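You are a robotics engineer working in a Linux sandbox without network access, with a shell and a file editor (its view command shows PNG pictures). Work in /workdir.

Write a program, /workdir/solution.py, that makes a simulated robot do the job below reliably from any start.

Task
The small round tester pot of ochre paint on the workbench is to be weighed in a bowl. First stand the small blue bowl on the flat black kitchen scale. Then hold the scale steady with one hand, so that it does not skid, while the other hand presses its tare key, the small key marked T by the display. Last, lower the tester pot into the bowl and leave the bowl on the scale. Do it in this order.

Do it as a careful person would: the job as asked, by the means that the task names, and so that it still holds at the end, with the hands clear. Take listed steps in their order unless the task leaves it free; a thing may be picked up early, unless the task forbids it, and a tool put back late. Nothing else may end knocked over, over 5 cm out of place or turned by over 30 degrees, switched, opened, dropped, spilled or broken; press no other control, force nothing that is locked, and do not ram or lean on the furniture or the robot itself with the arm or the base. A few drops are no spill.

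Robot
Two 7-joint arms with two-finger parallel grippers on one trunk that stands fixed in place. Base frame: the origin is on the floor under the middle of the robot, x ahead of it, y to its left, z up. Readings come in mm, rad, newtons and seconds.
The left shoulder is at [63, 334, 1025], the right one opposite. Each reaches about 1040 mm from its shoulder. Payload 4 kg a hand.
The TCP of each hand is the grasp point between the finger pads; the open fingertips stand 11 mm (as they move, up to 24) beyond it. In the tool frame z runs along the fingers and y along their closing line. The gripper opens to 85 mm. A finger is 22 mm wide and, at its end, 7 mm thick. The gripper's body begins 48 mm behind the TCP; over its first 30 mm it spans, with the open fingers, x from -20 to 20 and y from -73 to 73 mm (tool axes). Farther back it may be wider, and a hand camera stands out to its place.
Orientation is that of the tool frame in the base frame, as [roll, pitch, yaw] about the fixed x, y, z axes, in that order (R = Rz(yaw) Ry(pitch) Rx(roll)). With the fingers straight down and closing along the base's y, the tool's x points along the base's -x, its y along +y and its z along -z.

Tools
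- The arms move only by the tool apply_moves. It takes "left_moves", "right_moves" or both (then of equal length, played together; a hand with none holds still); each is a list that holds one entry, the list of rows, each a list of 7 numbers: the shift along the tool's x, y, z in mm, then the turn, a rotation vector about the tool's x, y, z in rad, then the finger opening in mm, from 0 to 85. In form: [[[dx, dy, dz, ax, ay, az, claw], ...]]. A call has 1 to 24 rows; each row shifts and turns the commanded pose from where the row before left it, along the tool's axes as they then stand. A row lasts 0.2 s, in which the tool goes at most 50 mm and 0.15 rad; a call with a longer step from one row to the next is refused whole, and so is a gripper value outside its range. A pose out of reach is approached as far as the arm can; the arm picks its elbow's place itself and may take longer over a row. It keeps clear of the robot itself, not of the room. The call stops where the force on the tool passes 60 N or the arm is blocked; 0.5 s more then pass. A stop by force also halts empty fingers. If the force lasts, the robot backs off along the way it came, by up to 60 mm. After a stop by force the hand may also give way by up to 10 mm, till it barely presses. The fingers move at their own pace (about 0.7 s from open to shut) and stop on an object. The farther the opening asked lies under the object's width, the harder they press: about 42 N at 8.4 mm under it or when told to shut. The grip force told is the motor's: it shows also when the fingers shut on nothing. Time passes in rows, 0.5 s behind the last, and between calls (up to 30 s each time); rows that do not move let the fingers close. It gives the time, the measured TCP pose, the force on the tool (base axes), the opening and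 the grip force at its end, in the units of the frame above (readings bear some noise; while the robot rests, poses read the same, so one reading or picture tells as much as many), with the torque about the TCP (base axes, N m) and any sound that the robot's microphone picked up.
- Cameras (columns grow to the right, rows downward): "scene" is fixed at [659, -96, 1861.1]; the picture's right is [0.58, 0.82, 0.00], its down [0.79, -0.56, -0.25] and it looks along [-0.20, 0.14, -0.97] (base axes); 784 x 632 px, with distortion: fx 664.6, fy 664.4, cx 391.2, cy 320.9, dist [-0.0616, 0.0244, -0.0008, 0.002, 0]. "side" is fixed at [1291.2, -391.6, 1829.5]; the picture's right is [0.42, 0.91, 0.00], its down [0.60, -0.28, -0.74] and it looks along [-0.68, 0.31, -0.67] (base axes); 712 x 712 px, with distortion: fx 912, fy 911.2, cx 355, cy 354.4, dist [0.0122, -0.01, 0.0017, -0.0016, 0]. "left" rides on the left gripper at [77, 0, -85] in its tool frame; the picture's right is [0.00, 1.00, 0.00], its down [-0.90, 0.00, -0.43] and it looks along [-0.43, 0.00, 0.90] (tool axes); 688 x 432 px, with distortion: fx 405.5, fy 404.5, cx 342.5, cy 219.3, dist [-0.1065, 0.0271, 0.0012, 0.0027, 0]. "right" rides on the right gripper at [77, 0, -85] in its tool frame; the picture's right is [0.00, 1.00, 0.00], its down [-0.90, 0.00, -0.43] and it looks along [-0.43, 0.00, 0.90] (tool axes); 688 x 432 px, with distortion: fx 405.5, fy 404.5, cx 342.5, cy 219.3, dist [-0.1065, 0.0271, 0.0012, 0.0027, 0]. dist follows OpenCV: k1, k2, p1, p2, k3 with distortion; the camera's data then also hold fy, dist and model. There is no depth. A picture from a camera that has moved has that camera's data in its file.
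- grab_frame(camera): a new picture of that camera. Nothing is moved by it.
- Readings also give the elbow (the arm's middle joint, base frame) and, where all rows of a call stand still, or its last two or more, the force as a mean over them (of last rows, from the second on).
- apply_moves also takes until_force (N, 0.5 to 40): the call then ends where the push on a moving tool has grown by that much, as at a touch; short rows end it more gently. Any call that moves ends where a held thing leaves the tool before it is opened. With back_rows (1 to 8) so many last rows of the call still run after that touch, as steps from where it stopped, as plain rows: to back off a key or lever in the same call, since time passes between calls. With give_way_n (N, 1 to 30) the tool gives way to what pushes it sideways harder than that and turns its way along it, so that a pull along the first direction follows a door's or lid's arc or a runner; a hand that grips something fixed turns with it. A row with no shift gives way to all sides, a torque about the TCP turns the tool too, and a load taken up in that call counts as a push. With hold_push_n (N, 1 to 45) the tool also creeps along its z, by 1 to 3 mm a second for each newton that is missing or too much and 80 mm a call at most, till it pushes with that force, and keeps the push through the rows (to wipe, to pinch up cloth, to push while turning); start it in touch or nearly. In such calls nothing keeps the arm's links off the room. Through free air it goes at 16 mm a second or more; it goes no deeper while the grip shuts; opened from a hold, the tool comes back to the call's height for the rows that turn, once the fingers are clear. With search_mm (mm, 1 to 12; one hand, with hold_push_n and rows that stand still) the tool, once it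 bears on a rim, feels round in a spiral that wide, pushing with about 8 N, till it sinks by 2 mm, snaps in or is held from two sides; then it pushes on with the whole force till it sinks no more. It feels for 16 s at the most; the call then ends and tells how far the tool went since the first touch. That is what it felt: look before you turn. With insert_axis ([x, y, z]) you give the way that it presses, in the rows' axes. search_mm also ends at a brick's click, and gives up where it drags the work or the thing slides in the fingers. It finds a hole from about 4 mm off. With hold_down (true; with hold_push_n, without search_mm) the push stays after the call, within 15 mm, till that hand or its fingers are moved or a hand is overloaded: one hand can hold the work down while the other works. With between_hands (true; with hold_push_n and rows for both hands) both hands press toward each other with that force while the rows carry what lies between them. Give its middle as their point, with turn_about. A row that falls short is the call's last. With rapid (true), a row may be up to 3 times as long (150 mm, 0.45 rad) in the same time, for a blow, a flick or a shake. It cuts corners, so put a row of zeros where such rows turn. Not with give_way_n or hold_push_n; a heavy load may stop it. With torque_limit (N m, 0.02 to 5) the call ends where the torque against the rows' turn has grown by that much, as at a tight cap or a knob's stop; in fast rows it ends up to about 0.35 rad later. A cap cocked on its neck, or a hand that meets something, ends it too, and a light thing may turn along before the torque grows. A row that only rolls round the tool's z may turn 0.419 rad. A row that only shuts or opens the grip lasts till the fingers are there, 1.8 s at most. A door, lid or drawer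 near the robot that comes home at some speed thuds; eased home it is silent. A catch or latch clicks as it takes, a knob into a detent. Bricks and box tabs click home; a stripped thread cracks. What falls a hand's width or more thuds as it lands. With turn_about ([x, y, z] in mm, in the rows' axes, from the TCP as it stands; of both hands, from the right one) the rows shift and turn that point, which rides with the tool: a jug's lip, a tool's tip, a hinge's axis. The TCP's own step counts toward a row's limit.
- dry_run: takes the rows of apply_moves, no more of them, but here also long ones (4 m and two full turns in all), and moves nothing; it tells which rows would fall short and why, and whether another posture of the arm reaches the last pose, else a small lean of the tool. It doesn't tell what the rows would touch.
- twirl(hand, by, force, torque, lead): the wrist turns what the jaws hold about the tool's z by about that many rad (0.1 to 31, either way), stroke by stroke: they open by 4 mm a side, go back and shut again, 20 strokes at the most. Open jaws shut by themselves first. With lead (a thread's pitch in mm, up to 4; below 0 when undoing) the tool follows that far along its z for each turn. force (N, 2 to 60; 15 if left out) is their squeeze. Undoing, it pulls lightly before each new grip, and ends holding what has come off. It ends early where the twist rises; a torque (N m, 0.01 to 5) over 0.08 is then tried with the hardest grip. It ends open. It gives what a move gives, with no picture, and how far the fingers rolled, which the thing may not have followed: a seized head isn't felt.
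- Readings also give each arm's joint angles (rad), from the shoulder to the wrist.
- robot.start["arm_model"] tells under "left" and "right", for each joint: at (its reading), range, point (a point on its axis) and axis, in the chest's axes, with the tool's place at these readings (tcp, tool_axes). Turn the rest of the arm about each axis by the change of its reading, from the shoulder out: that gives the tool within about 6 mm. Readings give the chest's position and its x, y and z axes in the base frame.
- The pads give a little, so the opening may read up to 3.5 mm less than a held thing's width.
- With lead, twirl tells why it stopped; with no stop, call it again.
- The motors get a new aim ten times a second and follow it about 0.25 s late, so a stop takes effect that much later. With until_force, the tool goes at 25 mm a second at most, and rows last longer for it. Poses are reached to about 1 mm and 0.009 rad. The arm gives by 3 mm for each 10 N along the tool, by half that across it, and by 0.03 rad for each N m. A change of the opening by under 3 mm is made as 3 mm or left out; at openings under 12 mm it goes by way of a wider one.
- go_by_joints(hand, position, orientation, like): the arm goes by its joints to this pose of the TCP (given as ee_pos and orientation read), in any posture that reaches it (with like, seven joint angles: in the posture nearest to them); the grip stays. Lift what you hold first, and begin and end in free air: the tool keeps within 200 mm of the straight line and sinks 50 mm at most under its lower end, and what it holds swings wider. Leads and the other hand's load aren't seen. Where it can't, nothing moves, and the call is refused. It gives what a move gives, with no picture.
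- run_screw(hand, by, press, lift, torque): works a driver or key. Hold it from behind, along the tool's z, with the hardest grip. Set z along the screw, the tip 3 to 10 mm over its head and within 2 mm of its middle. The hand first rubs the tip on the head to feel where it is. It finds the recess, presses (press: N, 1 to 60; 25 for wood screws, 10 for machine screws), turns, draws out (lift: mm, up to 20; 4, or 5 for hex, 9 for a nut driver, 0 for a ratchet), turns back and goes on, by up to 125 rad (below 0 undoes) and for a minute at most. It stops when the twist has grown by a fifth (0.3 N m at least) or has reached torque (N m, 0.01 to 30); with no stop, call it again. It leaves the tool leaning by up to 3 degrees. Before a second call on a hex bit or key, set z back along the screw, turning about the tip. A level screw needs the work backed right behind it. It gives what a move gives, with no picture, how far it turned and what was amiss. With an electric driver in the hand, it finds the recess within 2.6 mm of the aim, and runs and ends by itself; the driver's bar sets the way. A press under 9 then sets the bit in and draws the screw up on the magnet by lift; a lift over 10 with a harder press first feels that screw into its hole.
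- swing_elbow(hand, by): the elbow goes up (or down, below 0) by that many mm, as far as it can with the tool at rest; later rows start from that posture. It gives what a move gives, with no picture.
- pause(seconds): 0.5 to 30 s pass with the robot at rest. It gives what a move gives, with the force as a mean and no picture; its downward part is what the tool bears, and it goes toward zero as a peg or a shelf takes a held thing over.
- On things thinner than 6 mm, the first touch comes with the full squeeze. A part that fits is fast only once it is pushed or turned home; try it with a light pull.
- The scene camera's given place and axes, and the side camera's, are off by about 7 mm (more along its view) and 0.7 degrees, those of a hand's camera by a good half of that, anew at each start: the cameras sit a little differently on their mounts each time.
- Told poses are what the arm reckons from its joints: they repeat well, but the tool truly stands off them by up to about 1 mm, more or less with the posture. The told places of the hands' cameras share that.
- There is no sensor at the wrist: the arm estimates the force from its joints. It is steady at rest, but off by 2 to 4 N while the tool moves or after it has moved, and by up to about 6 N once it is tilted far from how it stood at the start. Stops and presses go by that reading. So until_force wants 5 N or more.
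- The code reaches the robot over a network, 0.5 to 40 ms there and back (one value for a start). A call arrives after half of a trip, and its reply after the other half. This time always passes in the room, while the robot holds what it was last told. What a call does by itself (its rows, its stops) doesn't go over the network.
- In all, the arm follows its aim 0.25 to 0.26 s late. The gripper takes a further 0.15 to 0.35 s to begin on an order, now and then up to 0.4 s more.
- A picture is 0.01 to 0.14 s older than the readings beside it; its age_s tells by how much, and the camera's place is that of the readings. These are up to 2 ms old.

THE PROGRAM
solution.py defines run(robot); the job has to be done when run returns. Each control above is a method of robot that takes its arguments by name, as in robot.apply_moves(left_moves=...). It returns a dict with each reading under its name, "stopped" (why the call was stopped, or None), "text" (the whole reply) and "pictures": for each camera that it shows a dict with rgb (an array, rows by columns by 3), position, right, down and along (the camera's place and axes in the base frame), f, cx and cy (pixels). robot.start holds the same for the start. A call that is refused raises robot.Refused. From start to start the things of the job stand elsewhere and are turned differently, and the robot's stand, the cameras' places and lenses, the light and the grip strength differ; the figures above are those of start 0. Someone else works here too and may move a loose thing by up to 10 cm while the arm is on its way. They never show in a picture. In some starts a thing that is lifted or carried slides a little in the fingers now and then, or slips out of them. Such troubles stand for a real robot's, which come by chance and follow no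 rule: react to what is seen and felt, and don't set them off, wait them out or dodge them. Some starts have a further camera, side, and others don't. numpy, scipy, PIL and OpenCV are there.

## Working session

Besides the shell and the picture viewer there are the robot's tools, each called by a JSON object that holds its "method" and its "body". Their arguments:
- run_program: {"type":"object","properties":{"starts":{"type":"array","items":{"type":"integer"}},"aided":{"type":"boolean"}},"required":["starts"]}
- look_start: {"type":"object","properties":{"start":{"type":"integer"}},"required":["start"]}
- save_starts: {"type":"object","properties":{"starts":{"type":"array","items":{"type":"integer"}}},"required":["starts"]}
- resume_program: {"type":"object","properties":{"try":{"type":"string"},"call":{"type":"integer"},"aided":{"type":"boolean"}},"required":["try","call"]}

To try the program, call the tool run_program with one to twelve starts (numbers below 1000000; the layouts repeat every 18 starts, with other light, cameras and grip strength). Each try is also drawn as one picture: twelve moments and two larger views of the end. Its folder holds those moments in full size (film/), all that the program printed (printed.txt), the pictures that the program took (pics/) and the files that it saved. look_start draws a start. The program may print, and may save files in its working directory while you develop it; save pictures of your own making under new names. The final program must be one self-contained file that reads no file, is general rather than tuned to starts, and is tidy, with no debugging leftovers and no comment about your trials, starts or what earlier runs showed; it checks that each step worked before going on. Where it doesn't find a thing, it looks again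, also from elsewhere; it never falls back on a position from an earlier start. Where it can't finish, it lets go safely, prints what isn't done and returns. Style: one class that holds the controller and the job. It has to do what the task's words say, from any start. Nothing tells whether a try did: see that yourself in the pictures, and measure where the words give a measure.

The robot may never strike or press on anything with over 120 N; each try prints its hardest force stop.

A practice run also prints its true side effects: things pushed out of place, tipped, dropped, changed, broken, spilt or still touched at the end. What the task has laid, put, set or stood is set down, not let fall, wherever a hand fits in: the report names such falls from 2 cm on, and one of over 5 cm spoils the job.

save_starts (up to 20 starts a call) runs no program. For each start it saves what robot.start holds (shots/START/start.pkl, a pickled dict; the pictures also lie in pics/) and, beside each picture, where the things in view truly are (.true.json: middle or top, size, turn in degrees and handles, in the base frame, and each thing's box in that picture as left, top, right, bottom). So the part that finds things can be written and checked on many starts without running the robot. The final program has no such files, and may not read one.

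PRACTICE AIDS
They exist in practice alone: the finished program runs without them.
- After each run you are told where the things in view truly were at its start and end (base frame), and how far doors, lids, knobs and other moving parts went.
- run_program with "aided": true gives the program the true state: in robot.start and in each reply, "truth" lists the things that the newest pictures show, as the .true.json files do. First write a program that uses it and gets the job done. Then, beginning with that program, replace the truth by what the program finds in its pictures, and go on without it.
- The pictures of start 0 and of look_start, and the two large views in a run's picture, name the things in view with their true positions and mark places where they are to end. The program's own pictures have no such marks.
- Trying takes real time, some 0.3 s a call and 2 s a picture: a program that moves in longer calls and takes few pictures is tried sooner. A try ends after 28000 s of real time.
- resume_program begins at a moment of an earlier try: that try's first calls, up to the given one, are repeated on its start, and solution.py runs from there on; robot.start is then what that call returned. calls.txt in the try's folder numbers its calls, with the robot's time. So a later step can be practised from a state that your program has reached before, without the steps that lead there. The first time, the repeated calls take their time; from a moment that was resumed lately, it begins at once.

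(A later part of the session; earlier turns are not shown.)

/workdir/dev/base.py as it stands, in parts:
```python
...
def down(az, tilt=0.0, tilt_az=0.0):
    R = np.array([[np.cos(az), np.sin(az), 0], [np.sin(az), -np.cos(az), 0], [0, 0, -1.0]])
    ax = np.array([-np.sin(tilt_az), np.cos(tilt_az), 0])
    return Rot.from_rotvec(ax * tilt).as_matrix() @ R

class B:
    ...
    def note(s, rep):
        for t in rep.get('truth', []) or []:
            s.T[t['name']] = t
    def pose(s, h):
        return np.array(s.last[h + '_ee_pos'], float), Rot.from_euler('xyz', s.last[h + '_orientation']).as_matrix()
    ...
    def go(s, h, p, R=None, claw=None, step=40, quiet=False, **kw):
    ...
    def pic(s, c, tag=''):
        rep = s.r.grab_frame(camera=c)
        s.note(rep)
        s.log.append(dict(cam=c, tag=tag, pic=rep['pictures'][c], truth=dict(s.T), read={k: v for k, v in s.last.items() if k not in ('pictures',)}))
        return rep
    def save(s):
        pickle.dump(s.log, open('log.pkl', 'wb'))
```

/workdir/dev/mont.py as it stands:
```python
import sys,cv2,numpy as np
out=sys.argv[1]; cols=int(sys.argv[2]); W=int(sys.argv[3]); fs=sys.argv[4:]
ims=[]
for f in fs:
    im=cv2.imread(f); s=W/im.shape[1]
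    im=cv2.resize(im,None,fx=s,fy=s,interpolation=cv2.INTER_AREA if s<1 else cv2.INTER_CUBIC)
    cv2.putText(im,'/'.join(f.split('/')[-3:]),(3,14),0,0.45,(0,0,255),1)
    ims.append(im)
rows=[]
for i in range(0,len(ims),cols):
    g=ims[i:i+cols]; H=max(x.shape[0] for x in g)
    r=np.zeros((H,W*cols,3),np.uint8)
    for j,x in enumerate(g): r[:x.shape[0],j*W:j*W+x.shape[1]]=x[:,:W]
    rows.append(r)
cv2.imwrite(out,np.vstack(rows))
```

View /tmp/a.png

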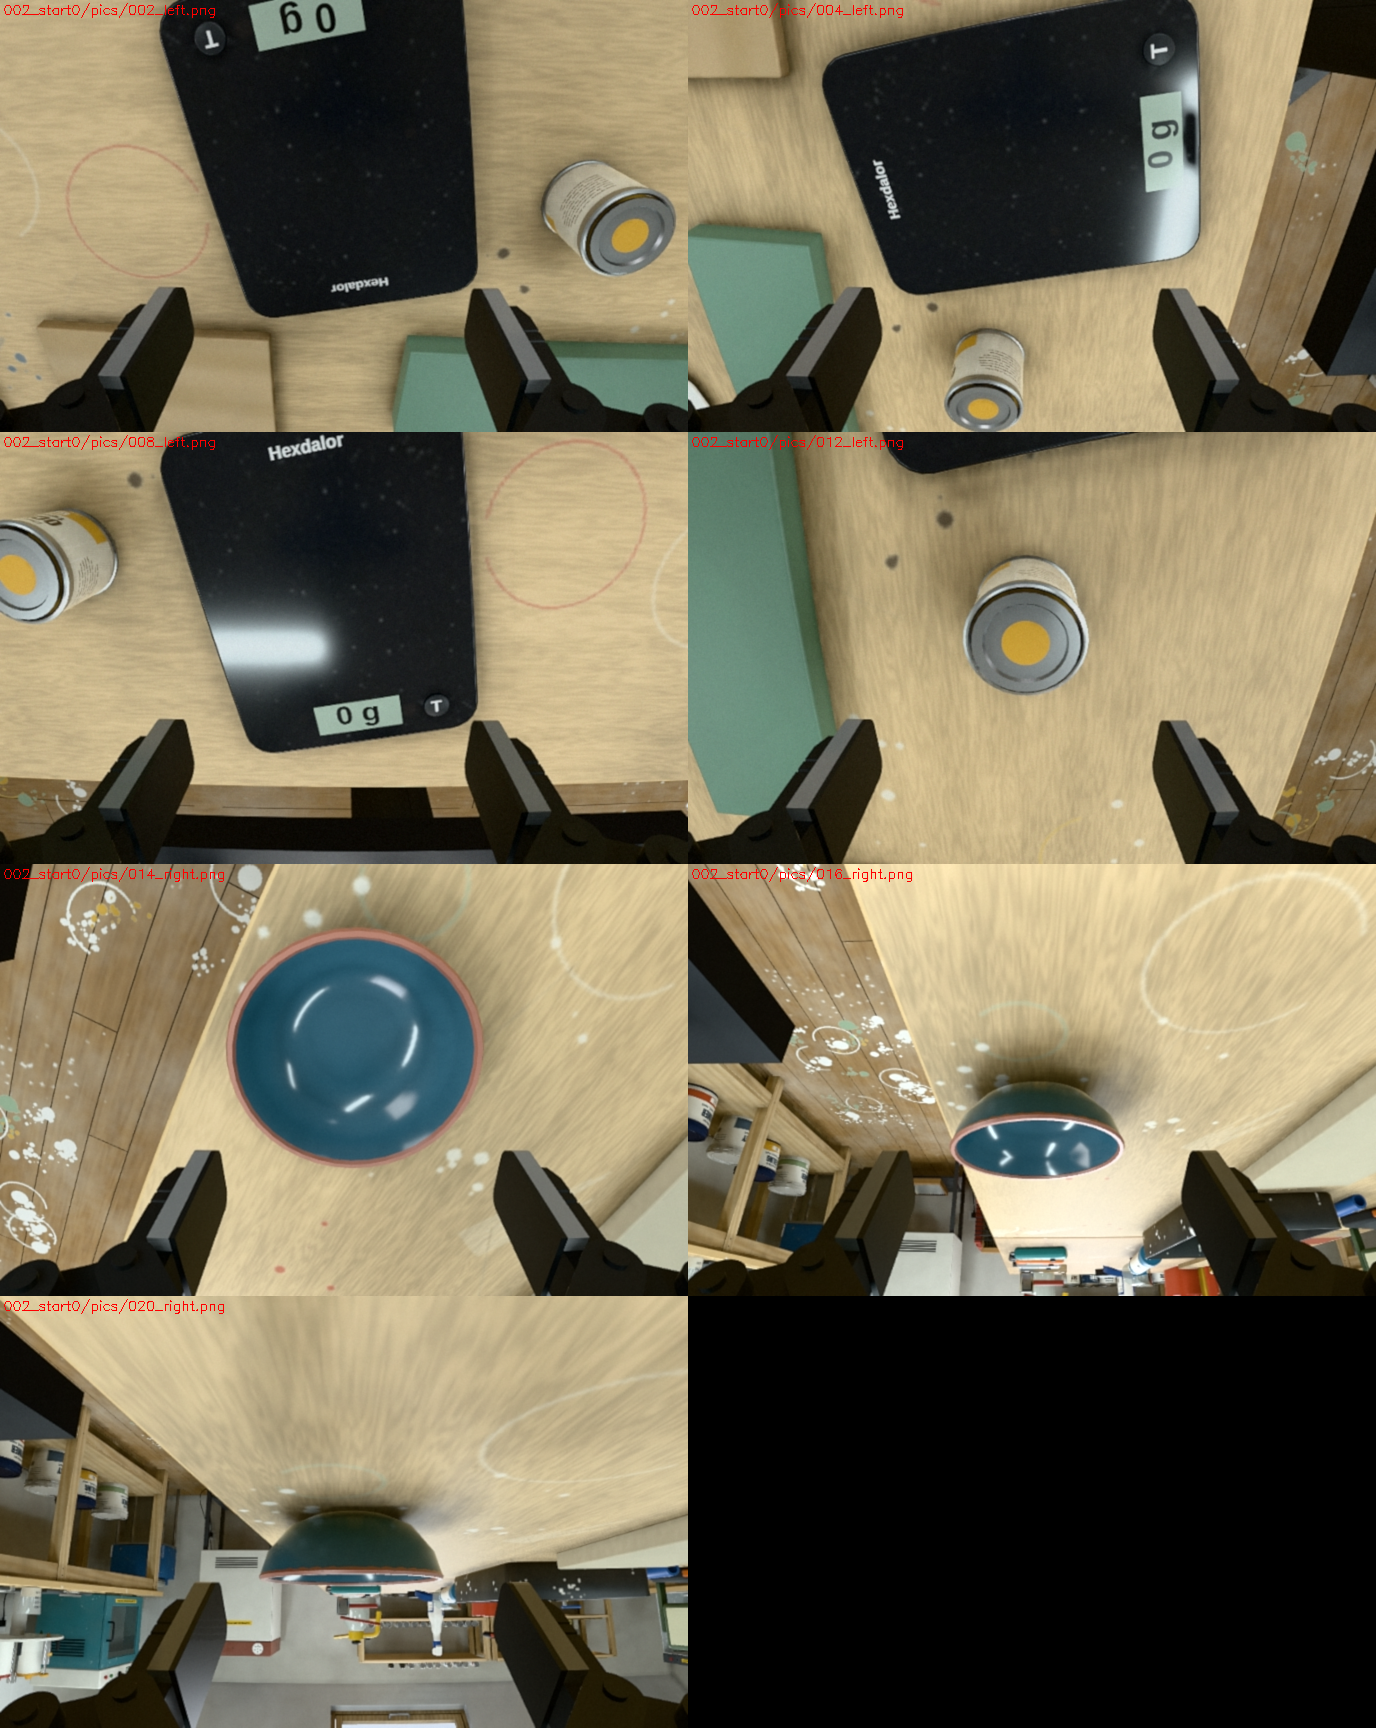

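View /tmp/b.png

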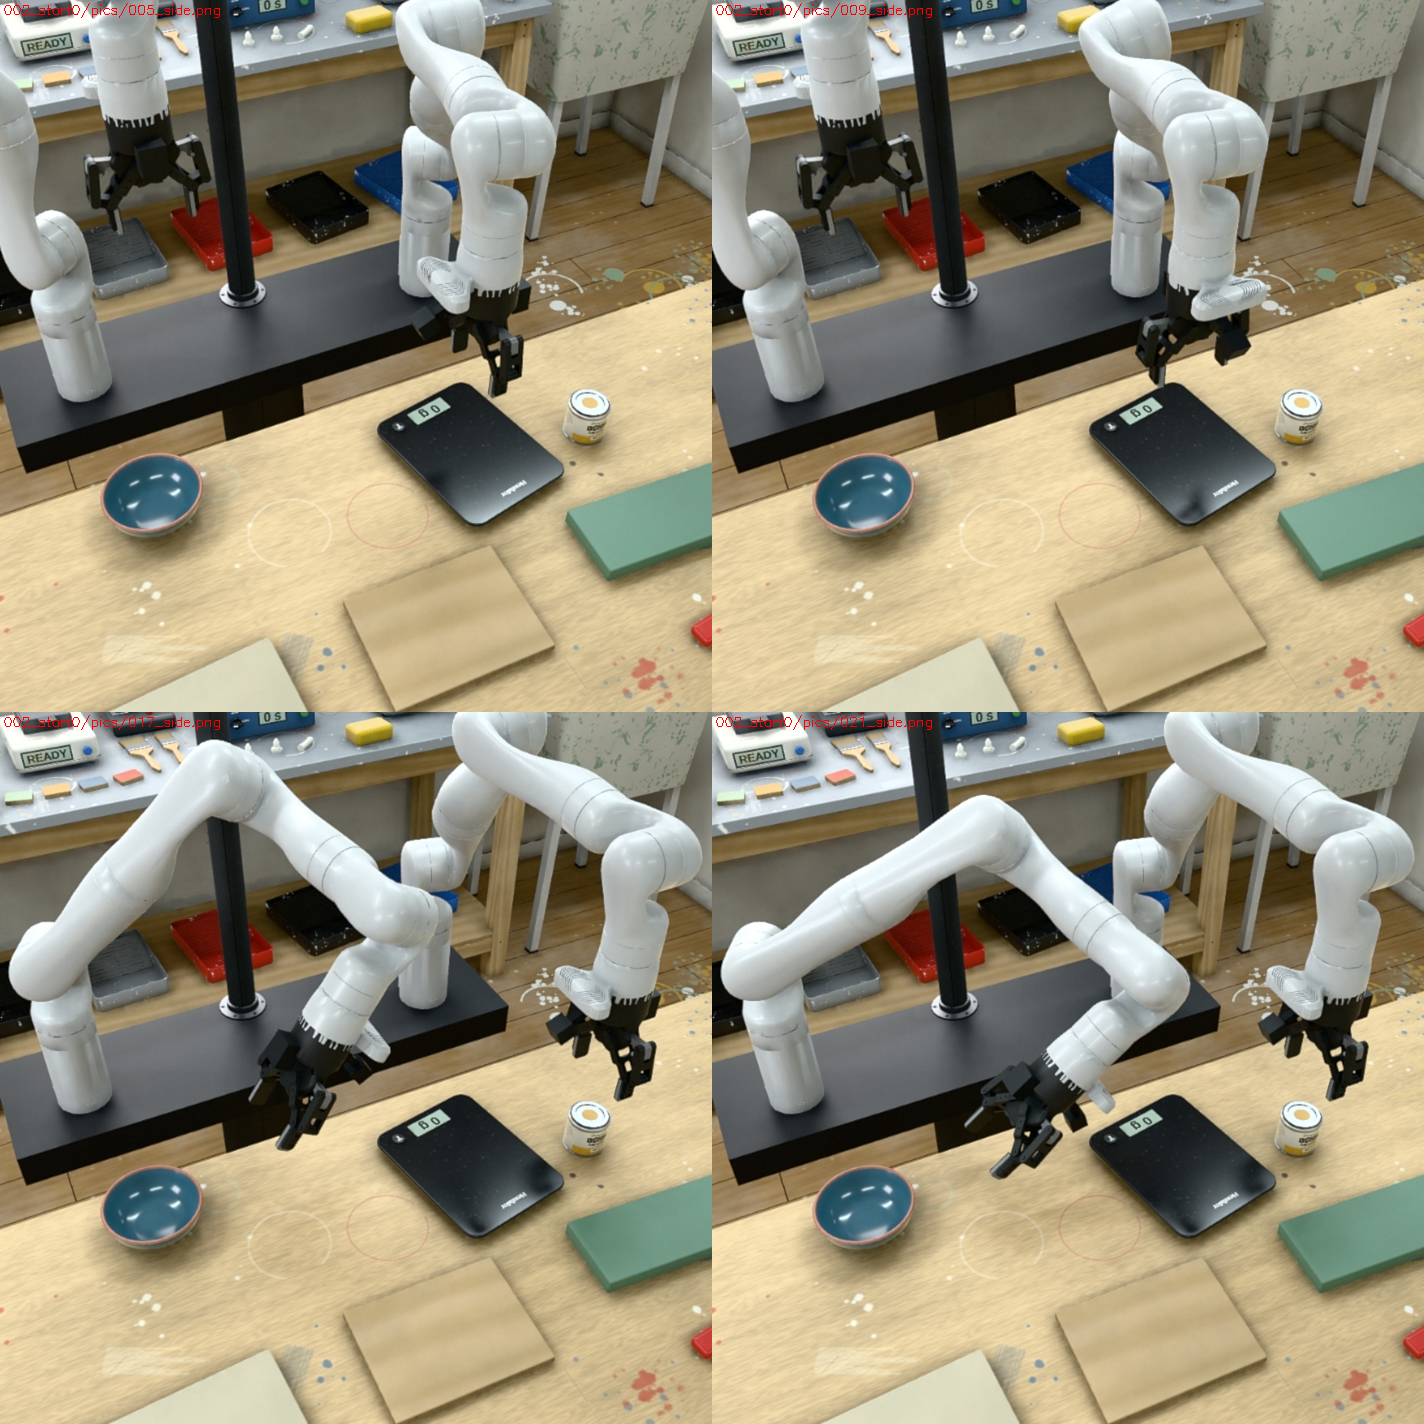

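```bash
cd /workdir; cat > dev/cam.py <<'EOF'
import numpy as np, cv2
def proj(p, P):
    P=np.asarray(P,float); d=P-p['position']
    z=d@p['along']; x=d@p['right']/z; y=d@p['down']/z
    k1,k2,p1,p2,k3=p.get('dist',[0]*5)
    r2=x*x+y*y; s=1+k1*r2+k2*r2*r2+k3*r2**3
    xd=x*s+2*p1*x*y+p2*(r2+2*x*x); yd=y*s+p1*(r2+2*y*y)+2*p2*x*y
    return np.stack([p['f']*xd+p['cx'],p.get('fy',p['f'])*yd+p['cy']],-1)
def ray(p,uv):
    K=np.array([[p['f'],0,p['cx']],[0,p.get('fy',p['f']),p['cy']],[0,0,1]])
    n=cv2.undistortPoints(np.asarray(uv,float).reshape(-1,1,2),K,np.asarray(p['dist'],float)).reshape(-1,2)
    return n[:,:1]*p['right']+n[:,1:]*p['down']+p['along']
def rect(p,o,ex,ey,xr,yr,res):
    xs=np.arange(xr[0],xr[1],res); ys=np.arange(yr[1],yr[0],-res)
    X,Y=np.meshgrid(xs,ys)
    P=np.asarray(o)+X[...,None]*np.asarray(ex)+Y[...,None]*np.asarray(ey)
    uv=proj(p,P).astype(np.float32)
    return cv2.remap(p['rgb'],uv[...,0],uv[...,1],cv2.INTER_CUBIC)
EOF
python3 - <<'EOF'
import sys; sys.path.insert(0,'dev')
from cam import *
import pickle
L=pickle.load(open('runs/002_start0/log.pkl','rb'))
a=np.radians(-80); ex=np.array([np.cos(a),np.sin(a),0]); ey=np.array([-np.sin(a),np.cos(a),0])
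ims=[]
for l in [x for x in L if x['cam']=='left'][:3]:
    im=rect(l['pic'],[591,107,898],ex,ey,(-100,100),(-125,125),1/3)[:,:,::-1].copy()
    for x in range(-100,101,20): cv2.line(im,((x+100)*3,0),((x+100)*3,750),(0,0,255) if x==0 else (90,90,0),1)
    for y in range(-120,121,20): cv2.line(im,(0,(125-y)*3),(600,(125-y)*3),(0,0,255) if y==0 else (90,90,0),1)
    ims.append(im)
top=np.hstack(ims)
R=[x for x in L if x['cam']=='right']
im=rect(R[2]['pic'],[501,-308,880],[1,0,0],[0,0,1],(-80,80),(-15,65),1/6)[:,:,::-1].copy()
for x in range(-80,81,10): cv2.line(im,((x+80)*6,0),((x+80)*6,750),(0,0,255) if x==0 else (90,90,0),1)
for y in range(-10,61,10): cv2.line(im,(0,(65-y)*6),(2000,(65-y)*6),(0,0,255) if y==0 else (90,90,0),1)
im2=rect(R[0]['pic'],[501,-308,924],[1,0,0],[0,1,0],(-80,80),(-80,80),1/3)[:,:,::-1].copy()
for x in range(-80,81,20): cv2.line(im2,((x+80)*3,0),((x+80)*3,750),(0,0,255) if x==0 else (90,90,0),1);cv2.line(im2,(0,(x+80)*3),(750,(x+80)*3),(0,0,255) if x==0 else (90,90,0),1)
l=[x for x in L if x['cam']=='left'][3]
im3=rect(l['pic'],[620,280,939],[1,0,0],[0,1,0],(-30,30),(-40,40),1/6)[:,:,::-1].copy()
for x in range(-40,41,10): cv2.line(im3,((x+30)*6,0),((x+30)*6,750),(0,0,255) if x==0 else (90,90,0),1);cv2.line(im3,(0,(x+40)*6),(750,(x+40)*6),(0,0,255) if x==0 else (90,90,0),1)
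bot=np.hstack([im[:480,:960],im2[:480,:480],im3[:480,:360]])
cv2.imwrite('/tmp/a.png',np.vstack([top[:,:1800],bot]))
print(R[2]['pic']['position'])
EOF
```

```text
[500.7 -23.8 941.3]
```

View /tmp/a.png

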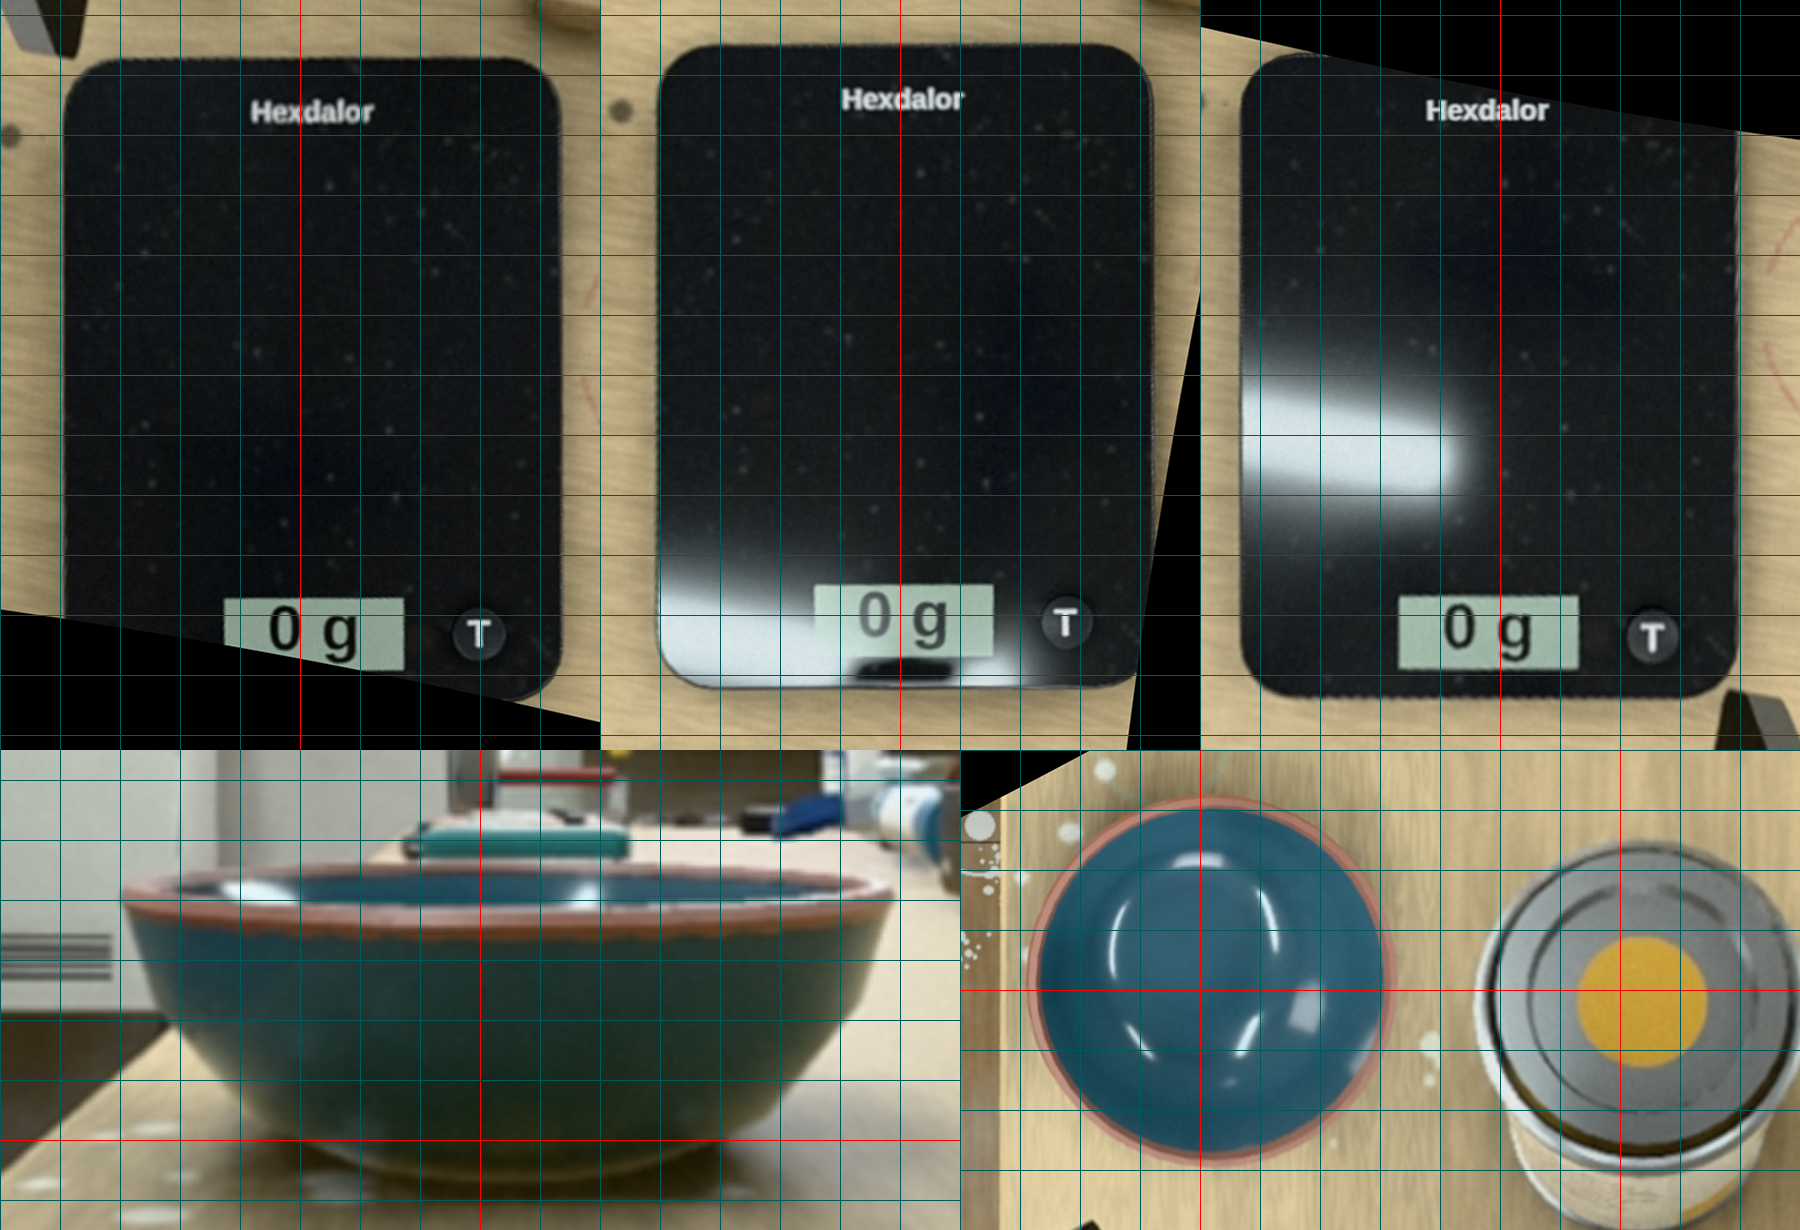

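```bash
cd /workdir; cat dev/base.py > solution.py; cat >> solution.py <<'EOF'

def run(robot):
    b = B(robot)
    def T(n):
        t = b.T[n]; return np.array(t.get('centre', t.get('top')), float)
    def still(h, claw, n=1, **kw):
        b.claw[h] = claw
        b.last = robot.apply_moves(**{h + '_moves': [[[0, 0, 0, 0, 0, 0, claw]] * n]}, **kw); b.note(b.last)
        print('still', h, b.last[h + '_ee_pos'], b.last[h + '_wrist_force'], b.last[h + '_torque'], b.last[h + '_gripper_width'], b.last[h + '_grasp_force'], b.last['stopped'], b.last['time'])
    bo = T('small bowl'); pan = T('kitchen scale pan')
    b.go('left', [450, 350, 1100], down(-np.pi/2))
    phi = np.pi; u = np.array([np.cos(phi), np.sin(phi), 0])
    R = down(np.pi/2, np.radians(18), phi)
    tip = bo + u * 55.5; tip[2] = 924 - 18
    g = tip - R[:, 2] * 24
    b.go('right', g - R[:, 2] * 80, R, 40); b.pic('right')
    b.go('right', g, R, step=15); b.pic('right')
    still('right', 0); b.pic('right'); print(b.T['small bowl'])
    b.go('right', g + [0, 0, 30], R, step=10); b.pic('right'); b.pic('side'); print(b.T['small bowl'])
    d = pan - bo; d[2] = 0
    b.go('right', g + d + [0, 0, 30], R, step=25); b.pic('right'); print(b.T['small bowl'])
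    r = b.go('right', g + d + [0, 0, 14], R, step=2, until_force=5); print(r['text']); b.pic('right'); print(b.T['small bowl'])
    still('right', 30); print(b.T['small bowl'])
    b.go('right', b.pose('right')[0] - R[:, 2] * 80, R); b.pic('right'); print(b.T['small bowl'])
    sc = T('kitchen scale'); a = np.radians(b.T['kitchen scale']['yaw']); ex = np.array([np.cos(a), np.sin(a), 0]); ey = np.array([-np.sin(a), np.cos(a), 0])
    key = T('kitchen scale tare button')
    b.go('right', [key[0], key[1] - 60, 1020], down(np.pi), 0); b.pic('right'); b.pic('side')
    hold = sc - 68 * ex + 95 * ey
    b.go('left', [hold[0], hold[1], 1020], down(0), 0); b.pic('left')
    b.go('left', [hold[0], hold[1], 930])
    b.go('left', [hold[0], hold[1], 915], step=2, until_force=5)
    still('left', 0, 8, hold_push_n=10, hold_down=True); print(b.last['text']); b.pic('right'); b.pic('side')
    b.go('right', [key[0], key[1], 960], down(np.pi), 0); b.pic('right')
    b.go('right', [key[0], key[1], 932])
    r = b.go('right', [key[0], key[1], 915], step=1, until_force=8); print(r['text']); b.pic('right'); b.pic('side'); print(b.T['kitchen scale tare button'])
    b.go('right', [key[0], key[1], 980]); b.pic('right')
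    b.go('left', [hold[0], hold[1], 1020]); b.pic('right')
    b.go('right', [450, -300, 1100], down(np.pi/2), 85)
    po = T('tester pot')
    R = down(-np.pi/2)
    b.go('left', [po[0], po[1], 1000], R, 85); b.pic('left')
    b.go('left', [po[0], po[1], 925], R, step=15); b.pic('left')
    still('left', 45); b.pic('left')
    b.go('left', [po[0], po[1], 1000], R, step=15); b.pic('left')
    bo = T('small bowl')
    b.go('left', [bo[0], bo[1], 1000], R, step=25); b.pic('left')
    b.go('left', [bo[0], bo[1], 960], R, step=15)
    b.go('left', [bo[0], bo[1], 940], R, step=2, until_force=5); b.pic('left'); print(b.T['tester pot'])
    still('left', 72); print(b.T['tester pot'])
    b.go('left', [bo[0], bo[1], 1080], R, step=25); b.pic('left'); b.pic('side'); print(b.T['tester pot'])
    b.save()
EOF
```

```text
(no output)
```

{"method": "run_program", "body": {"starts": [0], "aided": true}}

```text
start 0: the program ran to its end; ended at 59 s after 55 calls; force stops 0; side effects: none; picture: runs/003_start0/film.png
truly, at the start (base frame, mm): small bowl middle [501.0, -308.0, 902.0], turned -179.0 degrees; kitchen scale pan top [609.0, 110.0, 898.0], turned -80.0 degrees; kitchen scale middle [591.0, 107.0, 889.0], turned -80.0 degrees; kitchen scale tare button middle [516.0, 38.0, 899.0], slid to -0.0 (shut 0.0, open 2.0); tester pot middle [620.0, 280.0, 907.0], turned 90.0 degrees; tin lid middle [620.0, 280.0, 937.0], turned 90.0 degrees
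truly, at the end (base frame, mm): small bowl middle [610.0, 111.0, 920.0], turned -179.0 degrees; kitchen scale pan top [609.0, 110.0, 898.0], turned -80.0 degrees; kitchen scale middle [591.0, 107.0, 889.0], turned -80.0 degrees; kitchen scale tare button middle [516.0, 38.0, 899.0], slid to -0.0 (shut 0.0, open 2.0); tester pot middle [610.0, 111.0, 930.0], turned 90.0 degrees; tin lid middle [610.0, 111.0, 960.0], turned 90.0 degrees; sample board middle [810.0, -50.0, 886.0], turned 88.0 degrees; painted skirting piece middle [800.0, 300.0, 891.0], turned 86.0 degrees; filler spreader middle [940.0, 300.0, 888.0], turned 95.0 degrees; filled board middle [820.0, -370.0, 890.0], turned 93.0 degrees
truly, parts that move: kitchen scale tare button slides from 0 (shut) to 2 (open) mm: -0 at the start, -0 to 1.5 on the way, -0 at the end; heat gun switch slides from 0 (shut) to 14 (open) mm: 0 at the start, 0 to 0 on the way, 0 at the end
 go [516.  38. 980.] err [-0.3 -0.2 -0.7] [0. 0. 0.] F [2.1, 1.2, -0.7] w 0.0 33.4 stop None pics [] t 37.8 q [0.557, 0.733, -0.264, 1.021, 0.176, 1.407, 2.358]
left go [ 672.7  190.5 1020. ] err [ 0.8  0.6 -6.6] [0.11 0.   0.  ] F [-1.0, -1.2, -0.9] w 0.0 33.5 stop None pics [] t 39.0 q [0.374, 0.859, 0.496, 0.681, -0.372, 1.658, -0.068]
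right go [ 450. -300. 1100.] err [0.9 1.4 0.7] [ 0.02 -0.11 -0.18] F [1.1, 0.9, -1.0] w 85.2 0.0 stop None pics [] t 42.7 q [0.141, 0.187, 0.08, 1.473, -0.014, 1.482, 1.513]
left go [ 620.  280. 1000.] err [-0.2 -0.1  1. ] [0.09 0.   0.13] F [-0.5, -1.5, -0.6] w 85.2 0.1 stop None pics [] t 45.6 q [0.18, 0.641, 0.185, 1.101, -0.112, 1.407, 1.56]
left go [620. 280. 925.] err [-0.4 -0.3 -1.1] [-0.21  0.   -0.1 ] F [0.7, -0.9, 0.1] w 85.2 0.0 stop None pics [] t 47.4 q [0.194, 0.698, 0.199, 1.25, -0.136, 1.21, 1.58]
still left [619.6, 279.7, 924.0] [0.3, -1.1, 0.5] [0.16, -0.03, 0.13] 56.0 41.5 None 48.8
left go [ 620.  280. 1000.] err [ 0.1 -0.3  0.4] [-0.21  0.   -0.1 ] F [0.1, -0.2, -2.0] w 56.0 41.3 stop None pics [] t 50.5 q [0.183, 0.646, 0.194, 1.093, -0.117, 1.415, 1.56]
left go [ 610.  111. 1000.] err [ 0.4  0.4 -0.8] [ 0.09 -0.   -0.1 ] F [-0.7, -0.1, -0.6] w 56.0 40.9 stop None pics [] t 52.5 q [0.459, 0.724, 0.192, 0.951, -0.127, 1.473, 1.267]
left go [610. 111. 960.] err [-0.5 -0.5  0.2] [ 0.09  0.17 -0.1 ] F [-0.7, -0.1, -0.9] w 56.0 41.0 stop None pics [] t 53.6 q [0.461, 0.738, 0.182, 1.049, -0.126, 1.361, 1.271]
left go [610. 111. 940.] err [-0.3 -0.4  7.2] [ 0.03  0.11 -0.1 ] F [-0.4, -1.5, 2.3] w 56.0 41.3 stop stopped in row 10 (left hand): the force on the tool changed by as much as was asked; the commanded pose now lies on the row's line, as far along as the tool got pics [] t 56.2 q [0.459, 0.749, 0.178, 1.072, -0.126, 1.328, 1.271]
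{'name': 'tester pot', 'centre': [610.0, 111.0, 931.0], 'size': [56.0, 56.0, 55.0], 'yaw': 90.0, 'tilt': 0, 'foot_top_z': [903.0, 958.0]}
still left [609.7, 110.7, 947.2] [-0.4, -1.7, 2.1] [0.29, -0.05, 0.04] 72.4 0.0 None 57.4
{'name': 'tester pot', 'centre': [610.0, 111.0, 930.0], 'size': [56.0, 56.0, 55.0], 'yaw': 90.0, 'tilt': 0, 'foot_top_z': [903.0, 958.0]}
left go [ 610.  111. 1080.] err [ 0.  -0.2  0.1] [ 0.21 -0.29  0.41] F [-1.4, -1.3, -0.2] w 72.0 0.0 stop None pics [] t 59.1 q [0.436, 0.731, 0.166, 0.675, -0.105, 1.738, 1.25]
{'name': 'tester pot', 'centre': [610.0, 111.0, 930.0], 'size': [56.0, 56.0, 55.0], 'yaw': 90.0, 'tilt': 0, 'foot_top_z': [903.0, 958.0]}
```

```bash
cd /workdir; cut -c1-260 runs/003_start0/printed.txt | grep -v -E "^(chest|left_elbow|right_elbow|.*joint angles:|.*orientation:)" | head -75; python3 dev/mont.py /tmp/a.png 4 480 $(ls runs/003_start0/pics/*.png | grep -v 000_)
```

```text
left go [ 450.  350. 1100.] err [1.  0.5 0.1] [-0.03 -0.06  0.01] F [0.7, -1.8, 0.3] w 85.2 0.1 stop None pics [] t 3.2 q [0.192, 0.185, 0.307, 1.484, -0.054, 1.48, 1.686]
right go [ 413.4 -308.  1004.9] err [ 0.  -0.1  0.2] [ 0.03 -0.03  0.1 ] F [0.5, 0.2, 0.2] w 40.4 0.0 stop None pics [] t 6.1 q [0.386, -0.058, 0.291, 2.108, 0.065, 0.775, 1.436]
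right go [ 438.1 -308.   928.8] err [-0.4 -0.5 -0.8] [ 0.03 -0.07 -0.16] F [0.2, 0.7, -1.2] w 40.4 0.1 stop None pics [] t 7.9 q [0.339, 0.134, 0.297, 2.213, -0.047, 0.487, 1.56]
still right [437.6, -308.5, 927.9] [-0.4, 0.4, -0.9] [-0.01, 0.08, 0.06] 6.4 42.4 None 9.2
{'name': 'small bowl', 'centre': [501.0, -308.0, 903.0], 'size': [128.0, 125.0, 44.0], 'yaw': -180.0, 'tilt': 1, 'foot_top_z': [879.0, 926.0]}
right go [ 438.1 -308.   958.8] err [ 0.  -0.2  1.3] [ 0.09 -0.09 -0.1 ] F [-0.2, 0.4, -3.1] w 6.4 41.3 stop None pics [] t 10.6 q [0.353, 0.073, 0.3, 2.147, -0.005, 0.613, 1.518]
{'name': 'small bowl', 'centre': [501.0, -308.0, 934.0], 'size': [128.0, 125.0, 44.0], 'yaw': -180.0, 'tilt': 1, 'foot_top_z': [911.0, 958.0]}
right go [546.1 110.  958.8] err [ 1.  -0.8  0.7] [-0.31  0.17  0.04] F [1.9, 0.4, -3.1] w 6.4 41.6 stop None pics [] t 14.8 q [0.934, 0.738, 0.194, 1.103, 0.108, 1.086, 0.724]
{'name': 'small bowl', 'centre': [610.0, 109.0, 935.0], 'size': [128.0, 125.0, 44.0], 'yaw': -180.0, 'tilt': 1, 'foot_top_z': [911.0, 959.0]}
right go [546.1 110.  942.8] err [0.1 0.4 3. ] [0.03 0.19 0.17] F [1.7, 0.1, -1.4] w 6.4 41.5 stop stopped in row 9 (right hand): the force on the tool changed by as much as was asked; the commanded pose now lies on the row's line, as far along as the tool got
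time: 17.5
left_ee_pos: [450.7, 350.2, 1100.1]
left_wrist_force: [0.5, -1.1, 0.6]
left_torque: [0.4, -0.04, 0.32]
left_gripper_width: 85.2
left_grasp_force: 0.0
right_ee_pos: [546.2, 110.4, 945.8]
right_wrist_force: [1.7, 0.1, -1.4]
right_torque: [-0.12, 0.3, 0.03]
right_gripper_width: 6.4
right_grasp_force: 41.5
right joints allow a turn about the tool's z of: [4.363, -2.618]
stopped in row 9 (right hand): the force on the tool changed by as much as was asked; the commanded pose now lies on the row's line, as far along as the tool got
{'name': 'small bowl', 'centre': [609.0, 110.0, 921.0], 'size': [128.0, 125.0, 44.0], 'yaw': 180.0, 'tilt': 1, 'foot_top_z': [897.0, 945.0]}
still right [546.2, 110.4, 945.9] [2.0, -0.3, 0.2] [0.01, 0.18, 0.01] 30.0 0.0 None 18.6
{'name': 'small bowl', 'centre': [610.0, 111.0, 920.0], 'size': [128.0, 125.0, 44.0], 'yaw': -179.0, 'tilt': 0, 'foot_top_z': [898.0, 942.0]}
right go [ 521.5  110.4 1022. ] err [-0.2  0.3 -0.5] [ 0.09 -0.03  0.1 ] F [0.8, 0.2, -1.2] w 30.0 0.1 stop None pics [] t 19.6 q [0.962, 0.668, 0.183, 1.028, 0.122, 1.241, 0.712]
{'name': 'small bowl', 'centre': [610.0, 111.0, 920.0], 'size': [128.0, 125.0, 44.0], 'yaw': -179.0, 'tilt': 0, 'foot_top_z': [898.0, 942.0]}
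right go [ 516.  -22. 1020.] err [ 0.1 -0.1  0.9] [0.21 0.23 0.02] F [2.8, 0.1, -1.3] w 0.0 33.4 stop None pics [] t 22.6 q [0.469, 0.623, -0.248, 1.086, 0.145, 1.454, 2.452]
left go [ 672.7  190.5 1020. ] err [-0.2  0.2 -0.8] [-0.03 -0.11 -0.11] F [-0.9, -1.3, 0.8] w 0.0 34.1 stop None pics [] t 25.7 q [0.367, 0.86, 0.49, 0.654, -0.368, 1.682, -0.077]
left go [672.7 190.5 930. ] err [ 0.2 -1.   0.9] [-0.06  0.11  0.23] F [-0.3, 0.6, 1.2] w 0.0 33.7 stop None pics [] t 26.9 q [0.419, 0.887, 0.508, 0.909, -0.393, 1.424, -0.017]
left go [672.7 190.5 915. ] err [-0.2 -0.2  6.3] [ 0.    0.   -0.11] F [0.6, -0.4, 2.4] w 0.0 34.1 stop stopped in row 8 (left hand): the force on the tool changed by as much as was asked; the commanded pose now lies on the row's line, as far along as the tool
still left [672.6, 190.3, 921.2] [-1.5, 0.0, 9.7] [0.19, 0.1, 0.01] 0.0 32.2 None 31.1
time: 31.1
left_ee_pos: [672.6, 190.3, 921.2]
left_wrist_force: [-1.5, 0.0, 9.7]
left_mean force: [-1.19, -0.03, 8.66]
left_still pressing with: 10
left_torque: [0.19, 0.1, 0.01]
left_gripper_width: 0.0
left_grasp_force: 32.2
right_ee_pos: [516.1, -22.0, 1021.0]
right_wrist_force: [2.1, 0.0, -1.5]
right_mean force: [2.12, -0.1, -1.5]
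right_torque: [-0.12, 0.36, 0.05]
right_gripper_width: 0.0
right_grasp_force: 33.4
left joints allow a turn about the tool's z of: [3.491, -3.316]
right go [516.  38. 960.] err [0.1 0.5 0. ] [0.09 0.   0.09] F [1.6, 1.1, -0.5] w 0.0 34.3 stop None pics [] t 32.3 q [0.564, 0.745, -0.246, 1.056, 0.171, 1.358, 2.356]
right go [516.  38. 932.] err [ 0.7 -0.3  1.1] [-0.3  -0.11  0.11] F [1.7, 0.5, -0.9] w 0.0 33.6 stop None pics [] t 33.1 q [0.557, 0.763, -0.248, 1.115, 0.176, 1.281, 2.351]
right go [516.  38. 915.] err [-0.2 -0.3  7.8] [ 0.11  0.11 -0.11] F [1.4, 0.8, 1.5] w 0.0 32.1 stop stopped in row 16 (right hand): the force on the tool changed by as much as was asked; the commanded pose now lies on the row's line, as far along as the tool 
time: 36.8
left_ee_pos: [672.6, 190.3, 921.2]
left_wrist_force: [-1.6, 0.0, 9.5]
left_still pressing with: 10
left_torque: [0.19, 0.07, 0.0]
left_gripper_width: 0.0
left_grasp_force: 32.1
right_ee_pos: [515.8, 37.7, 922.8]
right_wrist_force: [1.4, 0.8, 1.5]
right_torque: [0.0, 0.17, 0.03]
right_gripper_width: 0.0
right_grasp_force: 32.1
right joints allow a turn about the tool's z of: [6.109, -1.047]
heard: click
stopped in row 16 (right hand): the force on the tool changed by as much as was asked; the commanded pose now lies on the row's line, as far along as the tool got
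{'name': 'kitchen scale tare button', 'centre': [516.0, 38.0, 897.0], 'handles': [[516.0, 38.0, 899.0]], 'moves': 'slides', 'axis': [0.0, 0.0, -1.0], 'now': 1.5, 'shut_open': [0.0, 2.0]}
right go [516.  38. 980.] err [-0.3 -0.2 -0.7] [0. 0. 0.] F [2.1, 1.2, -0.7] w 0.0 33.4 stop None pics [] t 37.8 q [0.557, 0.733, -0.264, 1.021, 0.176, 1.407, 2.358]
left go [ 672.7  190.5 1020. ] err [ 0.8  0.6 -6.6] [0.11 0.   0.  ] F [-1.0, -1.2, -0.9] w 0.0 33.5 stop None pics [] t 39.0 q [0.374, 0.859, 0.496, 0.681, -0.372, 1.658, -0.068]
right go [ 450. -300. 1100.] err [0.9 1.4 0.7] [ 0.02 -0.11 -0.18] F [1.1, 0.9, -1.0] w 85.2 0.0 stop None pics [] t 42.7 q [0.141, 0.187, 0.08, 1.473, -0.014, 1.482, 1.513]
left go [ 620.  280. 1000.] err [-0.2 -0.1  1. ] [0.09 0.   0.13] F [-0.5, -1.5, -0.6] w 85.2 0.1 stop None pics [] t 45.6 q [0.18, 0.641, 0.185, 1.101, -0.112, 1.407, 1.56]
left go [620. 280. 925.] err [-0.4 -0.3 -1.1] [-0.21  0.   -0.1 ] F [0.7, -0.9, 0.1] w 85.2 0.0 stop None pics [] t 47.4 q [0.194, 0.698, 0.199, 1.25, -0.136, 1.21, 1.58]
still left [619.6, 279.7, 924.0] [0.3, -1.1, 0.5] [0.16, -0.03, 0.13] 56.0 41.5 None 48.8
left go [ 620.  280. 1000.] err [ 0.1 -0.3  0.4] [-0.21  0.   -0.1 ] F [0.1, -0.2, -2.0] w 56.0 41.3 stop None pics [] t 50.5 q [0.183, 0.646, 0.194, 1.093, -0.117, 1.415, 1.56]
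left go [ 610.  111. 1000.] err [ 0.4  0.4 -0.8] [ 0.09 -0.   -0.1 ] F [-0.7, -0.1, -0.6] w 56.0 40.9 stop None pics [] t 52.5 q [0.459, 0.724, 0.192, 0.951, -0.127, 1.473, 1.267]
```

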